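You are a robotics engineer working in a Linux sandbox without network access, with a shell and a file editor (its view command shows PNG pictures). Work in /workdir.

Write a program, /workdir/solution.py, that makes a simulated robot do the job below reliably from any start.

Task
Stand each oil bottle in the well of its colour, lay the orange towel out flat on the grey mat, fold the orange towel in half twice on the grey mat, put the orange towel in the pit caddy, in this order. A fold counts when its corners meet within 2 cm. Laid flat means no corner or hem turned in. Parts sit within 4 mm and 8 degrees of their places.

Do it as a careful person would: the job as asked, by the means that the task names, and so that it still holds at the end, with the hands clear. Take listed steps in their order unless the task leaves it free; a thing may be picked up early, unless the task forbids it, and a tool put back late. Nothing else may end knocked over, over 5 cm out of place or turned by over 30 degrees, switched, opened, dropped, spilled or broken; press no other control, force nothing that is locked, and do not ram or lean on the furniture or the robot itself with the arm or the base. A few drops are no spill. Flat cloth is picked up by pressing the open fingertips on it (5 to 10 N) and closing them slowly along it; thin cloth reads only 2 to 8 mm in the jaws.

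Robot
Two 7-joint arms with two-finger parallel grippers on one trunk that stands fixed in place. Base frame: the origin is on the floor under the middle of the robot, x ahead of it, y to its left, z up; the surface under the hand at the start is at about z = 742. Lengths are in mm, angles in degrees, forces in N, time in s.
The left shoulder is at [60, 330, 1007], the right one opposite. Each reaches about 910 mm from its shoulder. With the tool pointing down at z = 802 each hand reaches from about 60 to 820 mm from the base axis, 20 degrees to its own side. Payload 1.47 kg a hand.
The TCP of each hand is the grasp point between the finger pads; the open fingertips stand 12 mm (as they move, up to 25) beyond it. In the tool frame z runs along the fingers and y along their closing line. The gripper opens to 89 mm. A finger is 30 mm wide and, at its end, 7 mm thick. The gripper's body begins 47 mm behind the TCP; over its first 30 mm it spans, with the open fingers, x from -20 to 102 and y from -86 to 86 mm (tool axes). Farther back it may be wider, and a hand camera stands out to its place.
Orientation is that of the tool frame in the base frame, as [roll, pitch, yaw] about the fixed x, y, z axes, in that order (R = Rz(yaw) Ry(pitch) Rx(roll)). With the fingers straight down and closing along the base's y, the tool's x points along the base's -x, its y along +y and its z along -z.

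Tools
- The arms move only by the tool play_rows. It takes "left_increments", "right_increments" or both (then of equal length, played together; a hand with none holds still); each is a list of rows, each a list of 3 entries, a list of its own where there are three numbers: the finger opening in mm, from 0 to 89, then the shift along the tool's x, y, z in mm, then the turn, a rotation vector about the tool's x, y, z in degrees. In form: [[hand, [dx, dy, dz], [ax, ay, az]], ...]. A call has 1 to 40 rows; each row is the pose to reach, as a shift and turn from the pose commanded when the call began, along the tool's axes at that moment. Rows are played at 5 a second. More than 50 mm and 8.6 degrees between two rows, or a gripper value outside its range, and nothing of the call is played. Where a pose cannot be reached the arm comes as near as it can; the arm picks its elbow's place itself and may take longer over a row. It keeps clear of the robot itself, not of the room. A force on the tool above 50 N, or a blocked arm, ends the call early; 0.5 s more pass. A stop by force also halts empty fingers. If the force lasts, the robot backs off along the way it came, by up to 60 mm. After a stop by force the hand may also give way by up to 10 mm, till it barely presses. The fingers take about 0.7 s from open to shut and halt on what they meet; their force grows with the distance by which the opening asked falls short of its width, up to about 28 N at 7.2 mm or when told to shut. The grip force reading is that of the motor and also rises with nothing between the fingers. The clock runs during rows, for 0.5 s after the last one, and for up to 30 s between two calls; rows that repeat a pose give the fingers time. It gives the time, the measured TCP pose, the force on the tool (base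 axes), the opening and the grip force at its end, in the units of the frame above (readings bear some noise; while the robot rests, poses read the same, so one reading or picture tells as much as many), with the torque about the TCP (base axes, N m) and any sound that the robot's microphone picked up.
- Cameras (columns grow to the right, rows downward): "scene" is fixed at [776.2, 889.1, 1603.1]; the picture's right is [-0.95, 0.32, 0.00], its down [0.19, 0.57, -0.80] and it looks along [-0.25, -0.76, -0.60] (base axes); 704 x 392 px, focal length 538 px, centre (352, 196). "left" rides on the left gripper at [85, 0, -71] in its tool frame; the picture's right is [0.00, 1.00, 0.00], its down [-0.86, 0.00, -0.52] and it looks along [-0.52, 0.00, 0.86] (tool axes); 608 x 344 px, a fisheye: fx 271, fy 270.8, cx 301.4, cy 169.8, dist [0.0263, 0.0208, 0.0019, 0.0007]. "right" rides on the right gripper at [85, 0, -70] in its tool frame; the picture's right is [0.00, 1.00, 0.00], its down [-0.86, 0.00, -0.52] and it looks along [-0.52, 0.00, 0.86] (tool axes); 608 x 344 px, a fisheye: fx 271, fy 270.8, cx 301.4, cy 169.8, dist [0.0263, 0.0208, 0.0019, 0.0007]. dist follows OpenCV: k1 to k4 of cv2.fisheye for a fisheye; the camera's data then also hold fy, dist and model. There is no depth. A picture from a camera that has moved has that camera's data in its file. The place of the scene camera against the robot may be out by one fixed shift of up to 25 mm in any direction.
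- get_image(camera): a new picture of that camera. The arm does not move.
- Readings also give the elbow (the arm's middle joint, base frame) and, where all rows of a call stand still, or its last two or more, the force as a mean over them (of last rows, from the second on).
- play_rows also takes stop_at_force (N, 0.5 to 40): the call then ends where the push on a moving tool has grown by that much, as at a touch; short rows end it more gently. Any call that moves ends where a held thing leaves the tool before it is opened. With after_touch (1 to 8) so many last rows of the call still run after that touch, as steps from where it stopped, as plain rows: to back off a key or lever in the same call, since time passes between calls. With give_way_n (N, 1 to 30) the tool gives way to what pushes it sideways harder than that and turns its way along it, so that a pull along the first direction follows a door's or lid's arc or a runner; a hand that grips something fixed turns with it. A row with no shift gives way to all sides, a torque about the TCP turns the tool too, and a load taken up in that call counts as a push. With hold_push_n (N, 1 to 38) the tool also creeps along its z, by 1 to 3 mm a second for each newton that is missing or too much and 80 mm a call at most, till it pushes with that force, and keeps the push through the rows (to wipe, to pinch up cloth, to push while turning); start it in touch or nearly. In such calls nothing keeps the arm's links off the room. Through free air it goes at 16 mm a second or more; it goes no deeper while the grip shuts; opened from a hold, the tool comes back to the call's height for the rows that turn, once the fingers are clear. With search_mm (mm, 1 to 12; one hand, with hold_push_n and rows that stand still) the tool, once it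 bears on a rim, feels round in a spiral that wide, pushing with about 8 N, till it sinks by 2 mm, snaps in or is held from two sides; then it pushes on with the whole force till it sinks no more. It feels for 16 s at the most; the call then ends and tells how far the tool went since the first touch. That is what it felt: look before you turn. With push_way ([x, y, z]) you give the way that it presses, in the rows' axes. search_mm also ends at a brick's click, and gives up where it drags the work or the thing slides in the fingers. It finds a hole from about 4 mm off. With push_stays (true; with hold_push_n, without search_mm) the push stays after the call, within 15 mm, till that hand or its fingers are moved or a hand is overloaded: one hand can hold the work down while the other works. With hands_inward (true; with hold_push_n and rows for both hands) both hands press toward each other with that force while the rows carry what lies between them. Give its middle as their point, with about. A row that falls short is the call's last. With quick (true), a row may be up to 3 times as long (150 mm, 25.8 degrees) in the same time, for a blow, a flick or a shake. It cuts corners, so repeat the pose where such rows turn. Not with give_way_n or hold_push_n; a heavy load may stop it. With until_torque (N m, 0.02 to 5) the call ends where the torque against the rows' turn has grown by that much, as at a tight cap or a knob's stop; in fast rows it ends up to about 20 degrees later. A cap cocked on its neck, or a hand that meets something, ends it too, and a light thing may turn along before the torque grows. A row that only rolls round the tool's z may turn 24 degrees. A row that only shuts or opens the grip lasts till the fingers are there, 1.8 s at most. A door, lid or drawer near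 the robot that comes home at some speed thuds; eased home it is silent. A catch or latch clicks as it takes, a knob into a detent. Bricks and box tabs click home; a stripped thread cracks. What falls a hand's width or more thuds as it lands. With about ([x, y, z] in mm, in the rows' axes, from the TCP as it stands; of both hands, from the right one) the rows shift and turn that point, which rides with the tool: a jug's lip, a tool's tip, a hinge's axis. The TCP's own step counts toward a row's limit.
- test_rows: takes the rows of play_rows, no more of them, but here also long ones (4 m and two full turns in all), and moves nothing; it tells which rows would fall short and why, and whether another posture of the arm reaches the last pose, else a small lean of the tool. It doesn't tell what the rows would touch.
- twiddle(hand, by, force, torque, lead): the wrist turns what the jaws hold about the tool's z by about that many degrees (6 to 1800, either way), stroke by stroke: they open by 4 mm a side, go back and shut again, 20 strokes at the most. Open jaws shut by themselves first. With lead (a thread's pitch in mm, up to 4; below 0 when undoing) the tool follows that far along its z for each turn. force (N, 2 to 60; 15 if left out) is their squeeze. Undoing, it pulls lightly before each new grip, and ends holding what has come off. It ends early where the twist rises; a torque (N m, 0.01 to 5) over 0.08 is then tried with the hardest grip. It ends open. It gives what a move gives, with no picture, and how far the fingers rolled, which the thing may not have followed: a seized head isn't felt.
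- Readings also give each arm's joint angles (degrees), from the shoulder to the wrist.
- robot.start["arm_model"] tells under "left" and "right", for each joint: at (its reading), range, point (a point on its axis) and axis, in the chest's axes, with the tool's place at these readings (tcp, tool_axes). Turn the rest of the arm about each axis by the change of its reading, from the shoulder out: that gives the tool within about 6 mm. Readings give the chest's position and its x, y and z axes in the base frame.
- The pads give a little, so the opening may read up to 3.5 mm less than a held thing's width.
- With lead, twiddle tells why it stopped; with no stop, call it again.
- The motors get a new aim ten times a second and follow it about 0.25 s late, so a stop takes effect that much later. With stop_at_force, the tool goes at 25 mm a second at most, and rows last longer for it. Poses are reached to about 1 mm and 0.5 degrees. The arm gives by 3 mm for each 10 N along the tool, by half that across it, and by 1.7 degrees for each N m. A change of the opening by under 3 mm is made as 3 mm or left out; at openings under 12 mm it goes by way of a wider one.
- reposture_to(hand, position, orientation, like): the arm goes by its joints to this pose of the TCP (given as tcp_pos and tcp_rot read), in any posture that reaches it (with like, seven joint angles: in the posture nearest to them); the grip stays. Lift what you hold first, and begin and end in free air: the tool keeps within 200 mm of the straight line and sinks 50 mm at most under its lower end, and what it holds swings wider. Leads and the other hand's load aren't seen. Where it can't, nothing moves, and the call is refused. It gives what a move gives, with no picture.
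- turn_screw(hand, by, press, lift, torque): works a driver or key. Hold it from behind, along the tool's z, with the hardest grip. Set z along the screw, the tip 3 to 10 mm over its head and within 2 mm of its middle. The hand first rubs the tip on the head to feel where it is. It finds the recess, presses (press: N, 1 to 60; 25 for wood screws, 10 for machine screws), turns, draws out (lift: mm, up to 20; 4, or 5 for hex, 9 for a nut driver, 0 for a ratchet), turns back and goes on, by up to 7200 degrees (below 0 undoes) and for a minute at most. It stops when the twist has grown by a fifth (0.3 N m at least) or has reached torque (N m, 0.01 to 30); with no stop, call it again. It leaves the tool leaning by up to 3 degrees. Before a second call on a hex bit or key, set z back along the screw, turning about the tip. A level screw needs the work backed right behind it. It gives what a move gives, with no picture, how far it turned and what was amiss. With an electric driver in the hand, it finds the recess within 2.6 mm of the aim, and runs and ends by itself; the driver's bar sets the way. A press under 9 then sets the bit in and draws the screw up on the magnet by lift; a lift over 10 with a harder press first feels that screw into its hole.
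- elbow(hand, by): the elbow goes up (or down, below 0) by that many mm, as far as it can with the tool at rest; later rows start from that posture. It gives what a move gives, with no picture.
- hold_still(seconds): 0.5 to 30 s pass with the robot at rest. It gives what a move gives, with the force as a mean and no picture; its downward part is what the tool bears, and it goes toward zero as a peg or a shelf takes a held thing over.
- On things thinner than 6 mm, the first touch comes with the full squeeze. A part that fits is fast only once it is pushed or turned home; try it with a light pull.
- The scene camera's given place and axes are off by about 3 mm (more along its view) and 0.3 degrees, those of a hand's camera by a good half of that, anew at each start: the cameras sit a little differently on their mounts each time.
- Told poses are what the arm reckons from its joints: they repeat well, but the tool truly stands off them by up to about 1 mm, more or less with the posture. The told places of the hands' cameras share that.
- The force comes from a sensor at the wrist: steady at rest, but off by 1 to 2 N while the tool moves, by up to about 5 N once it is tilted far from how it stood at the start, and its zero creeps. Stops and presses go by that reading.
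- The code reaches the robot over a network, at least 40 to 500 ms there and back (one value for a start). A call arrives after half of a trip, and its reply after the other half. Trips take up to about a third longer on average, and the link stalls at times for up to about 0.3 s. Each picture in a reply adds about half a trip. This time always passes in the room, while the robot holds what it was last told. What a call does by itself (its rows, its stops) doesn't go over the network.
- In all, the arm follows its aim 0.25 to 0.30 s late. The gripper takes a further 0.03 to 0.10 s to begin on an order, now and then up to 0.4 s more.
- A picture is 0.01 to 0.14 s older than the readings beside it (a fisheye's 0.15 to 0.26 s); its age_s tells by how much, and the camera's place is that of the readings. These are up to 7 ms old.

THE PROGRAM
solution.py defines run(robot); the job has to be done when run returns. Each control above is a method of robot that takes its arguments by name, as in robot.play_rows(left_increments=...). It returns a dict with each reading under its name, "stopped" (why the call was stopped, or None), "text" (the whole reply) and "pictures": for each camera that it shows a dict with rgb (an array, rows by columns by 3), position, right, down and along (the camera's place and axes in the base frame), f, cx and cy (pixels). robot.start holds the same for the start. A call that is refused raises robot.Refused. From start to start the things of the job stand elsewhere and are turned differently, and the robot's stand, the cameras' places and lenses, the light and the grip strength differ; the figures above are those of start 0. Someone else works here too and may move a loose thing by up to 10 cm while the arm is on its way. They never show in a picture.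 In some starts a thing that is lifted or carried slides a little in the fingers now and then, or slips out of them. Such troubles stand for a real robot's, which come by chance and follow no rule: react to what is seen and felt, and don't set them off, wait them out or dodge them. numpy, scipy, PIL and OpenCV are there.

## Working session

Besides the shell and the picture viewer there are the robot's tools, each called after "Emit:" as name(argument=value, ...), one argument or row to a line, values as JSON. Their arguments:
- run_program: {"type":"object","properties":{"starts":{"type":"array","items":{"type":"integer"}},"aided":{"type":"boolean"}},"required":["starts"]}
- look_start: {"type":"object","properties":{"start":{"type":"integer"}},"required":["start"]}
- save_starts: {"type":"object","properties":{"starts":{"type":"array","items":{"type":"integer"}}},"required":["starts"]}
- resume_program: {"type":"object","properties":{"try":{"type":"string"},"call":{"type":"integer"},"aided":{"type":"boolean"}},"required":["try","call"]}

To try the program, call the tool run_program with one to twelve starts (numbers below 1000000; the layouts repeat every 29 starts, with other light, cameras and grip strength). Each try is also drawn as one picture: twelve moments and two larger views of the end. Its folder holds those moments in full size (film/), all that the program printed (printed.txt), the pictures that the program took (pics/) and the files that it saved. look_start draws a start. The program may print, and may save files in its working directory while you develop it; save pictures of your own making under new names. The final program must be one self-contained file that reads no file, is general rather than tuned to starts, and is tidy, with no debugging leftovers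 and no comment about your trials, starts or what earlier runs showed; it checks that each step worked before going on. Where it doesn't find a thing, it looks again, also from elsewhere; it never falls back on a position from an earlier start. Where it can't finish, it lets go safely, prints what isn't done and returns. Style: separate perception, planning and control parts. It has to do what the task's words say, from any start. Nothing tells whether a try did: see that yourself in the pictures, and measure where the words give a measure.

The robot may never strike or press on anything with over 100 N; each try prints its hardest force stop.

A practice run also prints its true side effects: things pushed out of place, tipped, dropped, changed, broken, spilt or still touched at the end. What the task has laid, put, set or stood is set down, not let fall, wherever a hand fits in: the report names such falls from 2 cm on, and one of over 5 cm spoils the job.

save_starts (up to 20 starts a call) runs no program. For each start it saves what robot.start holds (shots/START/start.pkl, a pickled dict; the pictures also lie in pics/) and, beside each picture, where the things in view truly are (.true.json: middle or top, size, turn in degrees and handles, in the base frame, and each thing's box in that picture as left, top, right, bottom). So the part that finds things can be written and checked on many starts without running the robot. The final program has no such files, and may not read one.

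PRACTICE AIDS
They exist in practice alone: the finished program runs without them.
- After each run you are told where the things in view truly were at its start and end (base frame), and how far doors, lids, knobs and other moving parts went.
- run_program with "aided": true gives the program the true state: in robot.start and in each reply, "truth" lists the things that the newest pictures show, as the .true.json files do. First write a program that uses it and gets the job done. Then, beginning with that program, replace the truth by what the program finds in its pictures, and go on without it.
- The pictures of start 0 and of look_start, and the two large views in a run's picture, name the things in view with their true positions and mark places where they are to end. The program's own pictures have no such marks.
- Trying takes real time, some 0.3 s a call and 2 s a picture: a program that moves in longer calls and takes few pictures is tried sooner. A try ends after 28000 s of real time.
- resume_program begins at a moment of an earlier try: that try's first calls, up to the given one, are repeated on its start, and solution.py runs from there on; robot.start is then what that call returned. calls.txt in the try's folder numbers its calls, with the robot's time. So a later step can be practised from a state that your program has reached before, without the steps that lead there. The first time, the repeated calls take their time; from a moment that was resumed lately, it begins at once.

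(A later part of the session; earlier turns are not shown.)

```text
truly, at the end (base frame, mm): pit caddy middle [679.0, 182.0, 761.0], turned -75.0 degrees; green capped oil middle [551.0, 222.0, 792.0], turned -75.0 degrees; yellow capped oil middle [560.0, 188.0, 793.0], turned -76.0 degrees; red capped oil middle [569.0, 154.0, 793.0], turned -67.0 degrees; blue capped oil middle [578.0, 120.0, 793.0], turned -76.0 degrees; purple capped oil middle [587.0, 85.0, 793.0], turned -125.0 degrees; orange towel middle [701.0, 191.0, 760.0], its own corners [[763.0, 266.0, 764.0], [757.0, 267.0, 747.0], [766.0, 280.0, 747.0], [768.0, 274.0, 758.0]], 26% lying open; grey mat top [515.0, -105.0, 741.0], turned 90.0 degrees; pit caddy top [698.0, 187.0, 745.0], turned 105.0 degrees; folded club t-shirt middle [395.0, -455.0, 771.0], turned -89.0 degrees; folded club t-shirt middle [405.0, -451.0, 750.0], turned -91.0 degrees; red tape gun middle [674.0, 452.0, 769.0], turned 10.0 degrees; brown spares carton right bottom flap middle [550.0, 615.0, 744.0], turned to -0.0 degrees (shut 90.0, open 0.0); brown spares carton back bottom flap middle [546.0, 645.0, 751.0], turned to 0.0 degrees (shut 90.0, open 0.0); brown spares carton right wall middle [632.0, 615.0, 744.0], turned to 2.0 degrees (shut 90.0, open 0.0); teal club t-shirt middle [686.0, -451.0, 766.0], its own corners (two of the hem, then the upper outer ends) [[694.0, -433.0, 741.0], [635.0, -467.0, 741.0], [599.0, -489.0, 745.0], [759.0, -385.0, 741.0]], the middle of its top edge [571.0, -451.0, 741.0], 24% lying open
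truly, parts that move: brown spares carton right bottom flap turns from 90 (shut) to 0 (open) degrees: -0 at the start, -0 to -0 on the way, -0 at the end; brown spares carton back bottom flap turns from 90 (shut) to 0 (open) degrees: 0 at the start, 0 to 0 on the way, 0 at the end; brown spares carton right wall turns from 90 (shut) to 0 (open) degrees: 2 at the start, 2 to 2 on the way, 2 at the end; brown spares carton back wall turns from 90 (shut) to 0 (open) degrees: 178 at the start, 178 to 178 on the way, 178 at the end; brown spares carton back top flap turns from 90 (shut) to 0 (open) degrees: 0 at the start, 0 to 0 on the way, 0 at the end; brown spares carton right top flap turns from 90 (shut) to 0 (open) degrees: -0 at the start, -0 to -0 on the way, -0 at the end

start 140375: the program ran to its end; ended at 616 s after 348 calls; force stops 0; side effects: none; picture: runs/091_start140375/film.png
truly, at the start (base frame, mm): pit caddy middle [626.0, 98.0, 761.0], turned -85.0 degrees; green capped oil middle [579.0, 38.0, 794.0], turned -85.0 degrees; yellow capped oil middle [570.0, 150.0, 792.0], turned -85.0 degrees; red capped oil middle [626.0, 70.0, 793.0], turned -85.0 degrees; blue capped oil middle [574.0, 94.0, 793.0], turned -85.0 degrees; purple capped oil middle [622.0, 126.0, 792.0], turned -85.0 degrees; orange towel middle [377.0, 258.0, 760.0], its own corners [[387.0, 249.0, 743.0], [467.0, 315.0, 755.0], [409.0, 333.0, 758.0], [429.0, 130.0, 743.0]], 28% lying open; grey mat top [565.0, -155.0, 741.0], turned 90.0 degrees; pit caddy top [646.0, 99.0, 745.0], turned 95.0 degrees; brown spares carton right bottom flap middle [600.0, 565.0, 744.0], turned to -0.0 degrees (shut 90.0, open 0.0); brown spares carton back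 bottom flap middle [596.0, 595.0, 751.0], turned to 0.0 degrees (shut 90.0, open 0.0); red tape gun middle [724.0, 402.0, 769.0], turned 10.0 degrees
truly, at the end (base frame, mm): pit caddy middle [626.0, 98.0, 761.0], turned -85.0 degrees; green capped oil middle [507.0, 160.0, 792.0], turned -85.0 degrees; yellow capped oil middle [510.0, 125.0, 792.0], turned -84.0 degrees; red capped oil middle [513.0, 89.0, 793.0], turned -85.0 degrees; blue capped oil middle [515.0, 54.0, 793.0], turned -85.0 degrees; purple capped oil middle [518.0, 19.0, 794.0], turned -85.0 degrees; orange towel middle [646.0, 107.0, 759.0], its own corners [[731.0, 177.0, 755.0], [729.0, 179.0, 749.0], [722.0, 166.0, 747.0], [729.0, 173.0, 768.0]], 26% lying open; grey mat top [565.0, -155.0, 741.0], turned 90.0 degrees; pit caddy top [646.0, 100.0, 745.0], turned 95.0 degrees; folded club t-shirt middle [445.0, -505.0, 771.0], turned -89.0 degrees; folded club t-shirt middle [455.0, -501.0, 750.0], turned -91.0 degrees; brown spares carton right bottom flap middle [600.0, 565.0, 744.0], turned to -0.0 degrees (shut 90.0, open 0.0); red tape gun middle [724.0, 402.0, 769.0], turned 10.0 degrees; brown spares carton back bottom flap middle [596.0, 595.0, 751.0], turned to 0.0 degrees (shut 90.0, open 0.0); brown spares carton right wall middle [682.0, 565.0, 744.0], turned to 2.0 degrees (shut 90.0, open 0.0); brown spares carton back wall middle [682.0, 595.0, 751.0], turned to 178.0 degrees (shut 90.0, open 0.0)
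truly, parts that move: brown spares carton right bottom flap turns from 90 (shut) to 0 (open) degrees: -0 at the start, -0 to -0 on the way, -0 at the end; brown spares carton back bottom flap turns from 90 (shut) to 0 (open) degrees: 0 at the start, 0 to 0 on the way, 0 at the end; brown spares carton right wall turns from 90 (shut) to 0 (open) degrees: 2 at the start, 2 to 2 on the way, 2 at the end; brown spares carton back wall turns from 90 (shut) to 0 (open) degrees: 178 at the start, 178 to 178 on the way, 178 at the end; brown spares carton right top flap turns from 90 (shut) to 0 (open) degrees: -0 at the start, -0 to -0 on the way, -0 at the end; brown spares carton back top flap turns from 90 (shut) to 0 (open) degrees: 0 at the start, 0 to 0 on the way, 0 at the end

start 380369: the program ran to its end; ended at 1818 s after 789 calls; force stops 0; side effects: none; picture: runs/091_start380369/film.png
truly, at the start (base frame, mm): pit caddy middle [588.0, 162.0, 760.0], turned -90.0 degrees; green capped oil middle [536.0, 106.0, 791.0], turned -90.0 degrees; yellow capped oil middle [536.0, 218.0, 791.0], turned -90.0 degrees; red capped oil middle [586.0, 134.0, 791.0], turned -90.0 degrees; blue capped oil middle [536.0, 162.0, 791.0], turned -90.0 degrees; purple capped oil middle [586.0, 190.0, 791.0], turned -90.0 degrees; orange towel middle [308.0, 214.0, 759.0], its own corners [[323.0, 192.0, 743.0], [397.0, 281.0, 749.0], [200.0, 278.0, 743.0], [359.0, 115.0, 746.0]], 30% lying open; grey mat top [465.0, -205.0, 741.0], turned 90.0 degrees; pit caddy top [608.0, 162.0, 744.0], turned 90.0 degrees; brown spares carton right bottom flap middle [499.0, 515.0, 744.0], turned to -0.0 degrees (shut 90.0, open 0.0); red tape gun middle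 [624.0, 352.0, 769.0], turned 10.0 degrees; brown spares carton back bottom flap middle [495.0, 545.0, 751.0], turned to 0.0 degrees (shut 90.0, open 0.0); brown spares carton right wall middle [582.0, 515.0, 744.0], turned to 2.0 degrees (shut 90.0, open 0.0); brown spares carton back wall middle [582.0, 545.0, 751.0], turned to 178.0 degrees (shut 90.0, open 0.0); brown spares carton back top flap middle [668.0, 545.0, 751.0], turned to 0.0 degrees (shut 90.0, open 0.0)
truly, at the end (base frame, mm): pit caddy middle [588.0, 162.0, 760.0], turned -90.0 degrees; green capped oil middle [474.0, 233.0, 791.0], turned -90.0 degrees; yellow capped oil middle [474.0, 198.0, 791.0], turned -90.0 degrees; red capped oil middle [474.0, 163.0, 791.0], turned -90.0 degrees; blue capped oil middle [474.0, 126.0, 791.0], turned -101.0 degrees; purple capped oil middle [474.0, 92.0, 791.0], turned -81.0 degrees; orange towel middle [610.0, 163.0, 758.0], its own corners [[695.0, 220.0, 747.0], [693.0, 222.0, 767.0], [696.0, 230.0, 756.0], [695.0, 230.0, 751.0]], 26% lying open; grey mat top [465.0, -205.0, 741.0], turned 90.0 degrees; pit caddy top [608.0, 162.0, 744.0], turned 90.0 degrees; folded club t-shirt middle [345.0, -555.0, 771.0], turned -89.0 degrees; red tape gun middle [624.0, 352.0, 769.0], turned 10.0 degrees; folded club t-shirt middle [355.0, -551.0, 750.0], turned -91.0 degrees; brown spares carton right bottom flap middle [499.0, 515.0, 744.0], turned to -0.0 degrees (shut 90.0, open 0.0); brown spares carton right wall middle [582.0, 515.0, 744.0], turned to 2.0 degrees (shut 90.0, open 0.0); brown spares carton back bottom flap middle [495.0, 545.0, 751.0], turned to 0.0 degrees (shut 90.0, open 0.0); brown spares carton back wall middle [582.0, 545.0, 751.0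], turned to 178.0 degrees (shut 90.0, open 0.0)
truly, parts that move: brown spares carton right bottom flap turns from 90 (shut) to 0 (open) degrees: -0 at the start, -0 to -0 on the way, -0 at the end; brown spares carton back bottom flap turns from 90 (shut) to 0 (open) degrees: 0 at the start, 0 to 0 on the way, 0 at the end; brown spares carton right wall turns from 90 (shut) to 0 (open) degrees: 2 at the start, 2 to 2 on the way, 2 at the end; brown spares carton back wall turns from 90 (shut) to 0 (open) degrees: 178 at the start, 178 to 178 on the way, 178 at the end; brown spares carton back top flap turns from 90 (shut) to 0 (open) degrees: 0 at the start, 0 to 0 on the way, 0 at the end; brown spares carton front bottom flap turns from 90 (shut) to 0 (open) degrees: 0 at the start, 0 to 0 on the way, 0 at the end; brown spares carton right top flap turns from 90 (shut) to 0 (open) degrees: -0 at the start, -0 to -0 on the way, -0 at the end
```

```bash
cd /workdir && wc -l src/*.py && cat runs/091_start555555/printed.txt | tail -20 && tail -5 runs/091_start555555/calls.txt && cat runs/091_start751518/printed.txt | tail && tail -3 runs/091_start751518/calls.txt; ls runs/091_start751518 runs/091_start751518/film; ls runs/091_start751518/pics | wc -l
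```

```text
  145 src/a_base.py
  256 src/b_see.py
  261 src/b_see2.py
  130 src/c_plan.py
  320 src/c_plan2.py
  150 src/c_plan3.py
  132 src/d_ctl.py
  184 src/e_bottles.py
  321 src/e_towel.py
   29 src/f_run.py
 1928 total
Not done: laying the towel flat, folding it twice, putting it in the caddy (the towel could not be laid flat).
1791 3825.9 s play_rows
1792 3827.9 s play_rows
1793 3832.3 s play_rows
1794 3833.6 s play_rows
1795 3835.0 s reposture_to
1083 2525.8 s get_image
1084 2528.9 s play_rows
1085 2530.2 s reposture_to
runs/091_start751518:
calls.txt
film
film.png
pics
printed.txt
solution.py

runs/091_start751518/film:
00_0s.png
01_53s.png
02_128s.png
03_209s.png
04_413s.png
05_636s.png
06_881s.png
07_1094s.png
08_1497s.png
09_1844s.png
10_2393s.png
11_2530s.png
174
```

```bash
cd /workdir && cat src/e_towel.py
```

```text
class Setback(Exception):
    """A step went wrong, and the towel has to be spread anew."""


class Towel:
    """Spreads the towel on the mat, folds it twice and puts it in the caddy."""

    def __init__(self, arms, bottles):
        self.arms, self.bottles = arms, bottles
        self.mat = None
        self.cloth = None
        self.calibrated = False
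        self.allowed = NEAT
        self.steps_done = 0

    @property
    def room(self):
        return Room(self.bottles.caddy, self.mat)

    def find_mat(self):
        self.arms.move({"left": rest_pose("left")})
        for xy in ((560.0, -230.0), (560.0, -80.0), (480.0, -380.0)):
            self.mat = find_mat(self.arms.look("right", view_pose("right", xy, 470.0, 0.0)), xy)
            if self.mat:
                self.arms.mat = self.mat
                return
        raise GiveUp("the mat was not found")

    def view(self, xy, height, z, turn=0.0):
        hand, other = HANDS if self.mat.side(xy) > 170.0 else HANDS[::-1]
        yaw = heading(self.mat.out) + (turn if hand == "right" else -turn)
        pose = view_pose(hand, xy + (0.0 if turn else 0.09 * height) * way(yaw), height, yaw)
        self.arms.travel({hand: pose, other: rest_pose(other)}, rest=2)
        return find_towel(self.arms.picture(hand), xy, z)

    def look(self, xy, height=480.0, z=TABLE + 4.0):
        """Finds the whole towel: near xy if it is there, else on the mat or beside it."""
        places = [xy] + [self.mat.place(*p) for p in ((200.0, 0.0), (100.0, 400.0), (150.0, 250.0))]
        for xy in places:
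            cloth = self.view(xy, height, z)
            for more, turn in ((40.0, 0.0), (60.0, 90.0)):
                if cloth and not cloth.whole:
                    cloth = self.view(cloth.middle, height + more, z, turn)
            if cloth and cloth.whole:
                self.cloth = cloth
                return cloth
            height = 480.0
        raise GiveUp("the towel was not found")

    def calibrate(self):
        """Looks at the flat towel from two sides, to find how the right camera really sits."""
        views = [self.view(self.cloth.middle, 480.0, TABLE + 4.0, turn) for turn in (90.0, 0.0)]
        if (all(cloth and cloth.whole and abs(cloth.spread - self.cloth.spread) < 0.02 for cloth in views)
                and norm(mount_error(views)) < 1.0):
            self.arms.mount_error["right"] = mount_error(views)
        dbg('CALIB', DBG.n, self.arms.mount_error)
        self.calibrated = True

    def held(self, hand):
        return self.arms.grip[hand] <= GENTLE and self.arms.width(hand) > max(self.arms.grip[hand] + 0.5, 1.5)

    def pinch(self, pinches, force=7.0):
        """Presses the open fingertips on the cloth and shuts them. True if all hands hold it."""
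        arms = self.arms
        poses = {hand: pinch.pose for hand, pinch in pinches.items()}
        arms.travel({**{hand: rest_pose(hand) for hand in HANDS}, **approach(pinches)})
        arms.move({hand: shifted(pose, z=60.0) for hand, pose in poses.items()})
        for hand, pose in poses.items():
            arms.move({hand: shifted(pose, z=-12.0)}, step=5.0, stop_at_force=2.5)
        arms.move({hand: arms.pose(hand) for hand in poses}, least=5, hold_push_n=force)
        shut = {hand: pinch.shut(arms.pose(hand)) for hand, pinch in pinches.items()}
        for _ in range(4):
            if not arms.move(shut, least=9 // max(map(len, shut.values())) + 1, hold_push_n=force):
                arms.grip.update({hand: arms.width(hand) for hand in shut})
                shut = {hand: poses[-1:] for hand, poses in shut.items()}
            elif max(map(arms.width, shut)) > 25.0:
                force = max(force / 2, 3.0)
                shut = {hand: [shifted(arms.pose(hand), z=1.0)] for hand in shut}
            else:
                break
        if all(self.held(hand) and arms.width(hand) < 30.0 for hand in pinches):
            return True
        self.let_go(list(pinches))
        return False

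    def carry(self, legs, step=20.0):
        """Moves the towel leg by leg, and makes sure after each that it is still held."""
        for leg in legs:
            for _ in range(3):
                arrived = self.arms.move(leg, step=step)
                if not all(self.held(hand) for hand in leg):
                    raise Setback("the towel slipped")
                if arrived:
                    break

    def let_go(self, hands, opening=56.0):
        self.arms.set_grip(hands, opening, least=3)
        self.arms.move({hand: drawn_in(hand, shifted(self.arms.pose(hand), z=150.0)) for hand in hands}, step=25.0)

    def poses(self):
        return {hand: self.arms.pose(hand) for hand in HANDS}

    def hang(self, slant):
        """Lifts the towel to the mat's front and draws it taut; returns the pair of hands."""
        self.carry(plan_lift(self.mat, self.poses(), slant), step=30.0)
        pair, front = pair_of(self.poses(), slant), middle_of(self.poses())
        if pair.span < 395.0:
            self.arms.move(pair._replace(span=400.0).at(front, CARRY), step=3.0, stop_at_force=2.0)
        if not all(map(self.held, HANDS)):
            raise Setback("the towel slipped")
        return pair._replace(span=max(pair_of(self.poses()).span - 6.0, pair.span), out=heading(self.mat.out))

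    def trail(self, pair):
        """Lays the hanging towel away from the robot, so that its free end comes to lie near."""
        legs = plan_trail(self.room, pair)
        self.carry(legs)
        self.let_go(HANDS)
        return (middle_of(legs[0]) + 2 * middle_of(legs[-1])) / 3

    def draw(self):
        """Lays down whatever one hand still holds, drawn out long."""
        if self.arms.grip["left"] == GENTLE:
            self.arms.set_grip(["left"], 0.0, least=3)
        holding = sorted(filter(self.held, HANDS), key=self.arms.width)[:1]
        free = [hand for hand in HANDS if hand not in holding]
        self.arms.set_grip(free, 56.0, least=3)
        self.arms.move({hand: drawn_in(hand, shifted(self.arms.pose(hand), z=60.0)) for hand in free})
        self.arms.travel({hand: aside_pose(self.mat, hand) for hand in free})
        for hand in holding:
            with suppress(Setback):
                self.carry(plan_draw(self.mat, hand, self.arms.pose(hand)), step=25.0)
            self.let_go([hand])
        return self.mat.place(110.0, 20.0)

    def lay(self, pair, length, width):
        """Lays the towel that hangs by a hem flat, toward the robot."""
        legs, middle = plan_lay(self.room, pair, length, width)
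        self.carry(legs[:1], step=30.0)
        self.arms.wait(1.0)
        self.carry(legs[1:])
        self.smooth_out(pair, legs[-1])
        return middle

    def smooth_out(self, pair, poses):
        """Opens the hands on the hem that they have laid, each toward its own corner."""
        wider = pair._replace(span=pair.span + 36.0).at(middle_of(poses), fingertip(poses["left"])[2])
        self.arms.move({hand: pose._replace(grip=44.0) for hand, pose in wider.items()}, least=6)
        self.let_go(HANDS, 44.0)

    def put_down(self, hem, lengthwise, beyond):
        """Lifts what both hands have pinched and lays it down in the way that suits the hold."""
        pair = self.hang(0.0 if hem else TRAIL_SLANT)
        if pair.span < 140.0:
            return self.draw(), pair
        if hem and pair.span < 240.0:
            return self.lay(pair, TOWEL_LENGTH, TOWEL_WIDTH), pair
        if beyond and (215.0 if lengthwise else WIDE_HOLD) < pair.span < DIAGONAL_HOLD:
            return self.lay(pair._replace(slant=10.0), TOWEL_WIDTH, TOWEL_LENGTH), pair
        return self.trail(pair), pair

    def fetch(self):
        """Takes the towel out of the tray and draws it out on the mat."""
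        pinches = plan_fetch(self.bottles.caddy, self.cloth)
        if self.pinch(pinches, 5.0):
            pose = pinches["left"].pose
            self.arms.move({"left": within_reach("left", pose_at(pose.pos, TABLE + 460.0, pose.yaw, 0.0))}, step=25.0)
            return self.draw()
        return self.cloth.middle

    def spread(self, xy):
        """Lifts the towel by its tips and lays it down again, till it lies flat and ready for folding."""
        inset, last, best, stale, hem = 18.0, None, 0.0, 0, None
        for _ in range(30):
            cloth = self.look(xy)
            dbg('SPREAD', DBG.n, round(cloth.spread, 2))
            if cloth.is_flat() and lies_ready(self.room, cloth):
                if self.calibrated:
                    return
                self.calibrate()
                xy = cloth.middle
                continue
            if self.bottles.caddy.distance(cloth.middle) < 0.0:
                xy = self.fetch()
                continue
            best, stale = (cloth.spread, 0) if cloth.spread > best + 0.05 else (best, stale + 1)
            hem = None if hem and cloth.spread < 0.8 else plan_hem(self.room, cloth)
            pinches = hem or stale < 5 and plan_tips(self.room, cloth, inset, last and last._replace(stale=stale))
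            if not pinches:
                pinches, best = plan_tip(self.room, cloth, inset), 0.0
            if not self.pinch(pinches):
                xy, inset = cloth.middle, min(inset + 8.0, 42.0)
                continue
            inset = 18.0
            try:
                if len(pinches) == 1:
                    xy, last = self.draw(), None
                    continue
                left, right = (fingertip(pose)[:2] for pose in self.poses().values())
                xy, pair = self.put_down(hem, cloth.lengthwise(left, right) > 0.7,
                                         left_of(right - left) @ (cloth.middle - left) > 0.0)
                last = Hold(np.array([fingertip(pose)[:2] for pose in self.poses().values()]), pair.span, 0)
            except Setback:
                dbg('SLIP')
                xy, last = self.draw(), None
        raise GiveUp("the towel could not be laid flat")

    def take(self, pinches, force):
        if not self.pinch(pinches, force):
            raise Setback("the pinch missed the towel")

    def check(self, gap):
        dbg('GAP', DBG.n, round(gap, 1))
        if gap > self.allowed:
            raise Setback("the corners don't meet")

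    def check_packet(self, out):
        """Makes sure, by the packet's outline and from close by, that its four corners meet."""
        self.check(packet_gap(self.cloth, out))
        corner, out = self.cloth.stack(out)
        self.arms.travel({"right": rest_pose("right")})
        picture = self.arms.look("left", view_pose("left", corner + 10.0 * (out + left_of(out)), 200.0))
        cloth = find_towel(picture, corner, TABLE + 14.0)
        self.check(top_gap(picture, cloth.outermost(corner, out), out) if cloth else np.inf)

    def thickness(self, corner, out, back):
        """Feels how thick the packet is beside its left edge, so far back from its four corners."""
        arms, pose = self.arms, plan_feel(self.room, corner, out, back)
        arms.travel({"left": drawn_in("left", shifted(pose, z=150.0))})
        arms.move({"left": shifted(pose, z=55.0)})
        arms.move({"left": pose}, step=4.0, stop_at_force=2.5)
        dbg('FEEL0', r1(fingertip(arms.pose("left"))[2] - TABLE))
        arms.move({"left": arms.pose("left")}, least=8, hold_push_n=4.0)
        height = fingertip(arms.pose("left"))[2] - TABLE
        dbg('FEEL', r1(height), r1(pose.lean))
        arms.move({"left": [shifted(pose, z=55.0), drawn_in("left", shifted(pose, z=150.0))]}, step=25.0)
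        return height

    def fold_across(self):
        """Lifts the towel by the middles of its long hems and lays it down doubled."""
        self.take(plan_halving(self.room, self.cloth), 7.0)
        up, down = plan_doubling(self.room, self.poses())
        self.carry(up)
        self.arms.wait(1.0)
        self.carry(down, step=15.0)
        self.let_go(HANDS, 30.0)
        self.look(middle_of(down[-1]) + TOWEL_LENGTH / 4 * self.mat.out, 330.0, TABLE + 6.0)
        self.check(halving_gap(self.cloth, self.mat.out))

    def fold_along(self):
        """Turns the right edge of the doubled towel over onto the left one."""
        doubled, box = self.cloth, self.cloth.box(self.mat.out)
        pinch, legs = plan_turnover(doubled.corners(box))
        self.take({"right": pinch}, 12.0)
        self.carry(legs, step=12.0)
        self.arms.move({"right": plan_release(self.arms.pose("right"), 30.0)}, step=8.0, least=5)
        self.arms.shift(["right"], z=120.0)
        self.look(box.place(0.0, box.width / 4), 260.0, TABLE + 12.0)
        self.check(bottom_gap(doubled, self.cloth, self.mat.out))
        self.check_packet(self.mat.out)
        corner, out = self.cloth.stack(self.mat.out)
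        if abs(self.thickness(corner, out, 32.0) - self.thickness(corner, out, 100.0)) > 2.2:
            raise Setback("a corner is turned in")

    def stow(self):
        """Takes the packet next to its four corners and lays it in the tray."""
        arms, ahead = self.arms, self.bottles.caddy.inward
        goal = self.bottles.caddy.tray + 90.0 * ahead + 72.0 * left_of(ahead)
        corner, out = self.cloth.stack(self.mat.out)
        cost, pinch = corner_pinch(self.room, corner, out)
        if cost > 12.0:
            raise Setback("the hand has no room at the towel's corner")
        turn = wrap(pinch.pose.yaw - heading(pinch.inward))
        self.take({"left": pinch}, 12.0)
        grip = fingertip(arms.pose("left"))[:2]
        self.carry(plan_raising(grip, out, turn), step=20.0)
        depth, side = (grip - corner) @ np.transpose([out, left_of(out)])
        legs = plan_lowering(goal + depth * ahead + side * left_of(ahead), ahead, turn)
        self.carry(legs[:1], step=30.0)
        arms.wait(1.0)
        self.carry(legs[1:], step=12.0)
        self.stroke_flat(ahead)

    def stroke_flat(self, ahead):
        """Sets the held edge down and opens the hand on it, so that the outer finger strokes it flat."""
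        arms, opening = self.arms, CORNER_BITE + 5.0
        arms.shift(["left"], z=-22.0, step=4.0, stop_at_force=2.0)
        opened = shifted(arms.pose("left"), (opening - arms.width("left")) / 2 * ahead)._replace(grip=opening)
        arms.move({"left": opened}, least=11, rest=3, hold_push_n=5.0)
        arms.shift(["left"], z=50.0, step=12.0)
        arms.move({"left": drawn_in("left", shifted(arms.pose("left"), z=100.0))})

    def check_tray(self):
        """Makes sure that the packet lies in the tray, with its corners still together."""
        caddy = self.bottles.caddy
        picture = self.arms.look("left", view_pose("left", caddy.tray + 15.0 * caddy.inward, 280.0))
        self.cloth = find_towel(picture, caddy.tray, TABLE + 14.0) or self.look(caddy.tray)
        if max(map(caddy.distance, self.cloth.outline)) > 0.0:
            raise Setback("the towel isn't inside the caddy")
        self.check_packet(caddy.inward)

    def put_away(self):
        """Goes through the towel's steps, and starts over wherever one of them goes wrong."""
        xy = self.mat.place(100.0, 400.0)
        for attempt in range(12):
            self.allowed, self.steps_done = NEAT + max(attempt - 5, 0), 0
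            self.spread(xy)
            try:
                self.steps_done = 1
                self.fold_across()
                self.fold_along()
                self.steps_done = 2
                self.bottles.stand_all()
                self.stow()
                self.check_tray()
                self.steps_done = 3
                return
            except Setback as reason:
                dbg('REDO', reason)
                self.draw()
                xy = self.cloth.middle
        raise GiveUp("the towel's corners could not be brought together")
```

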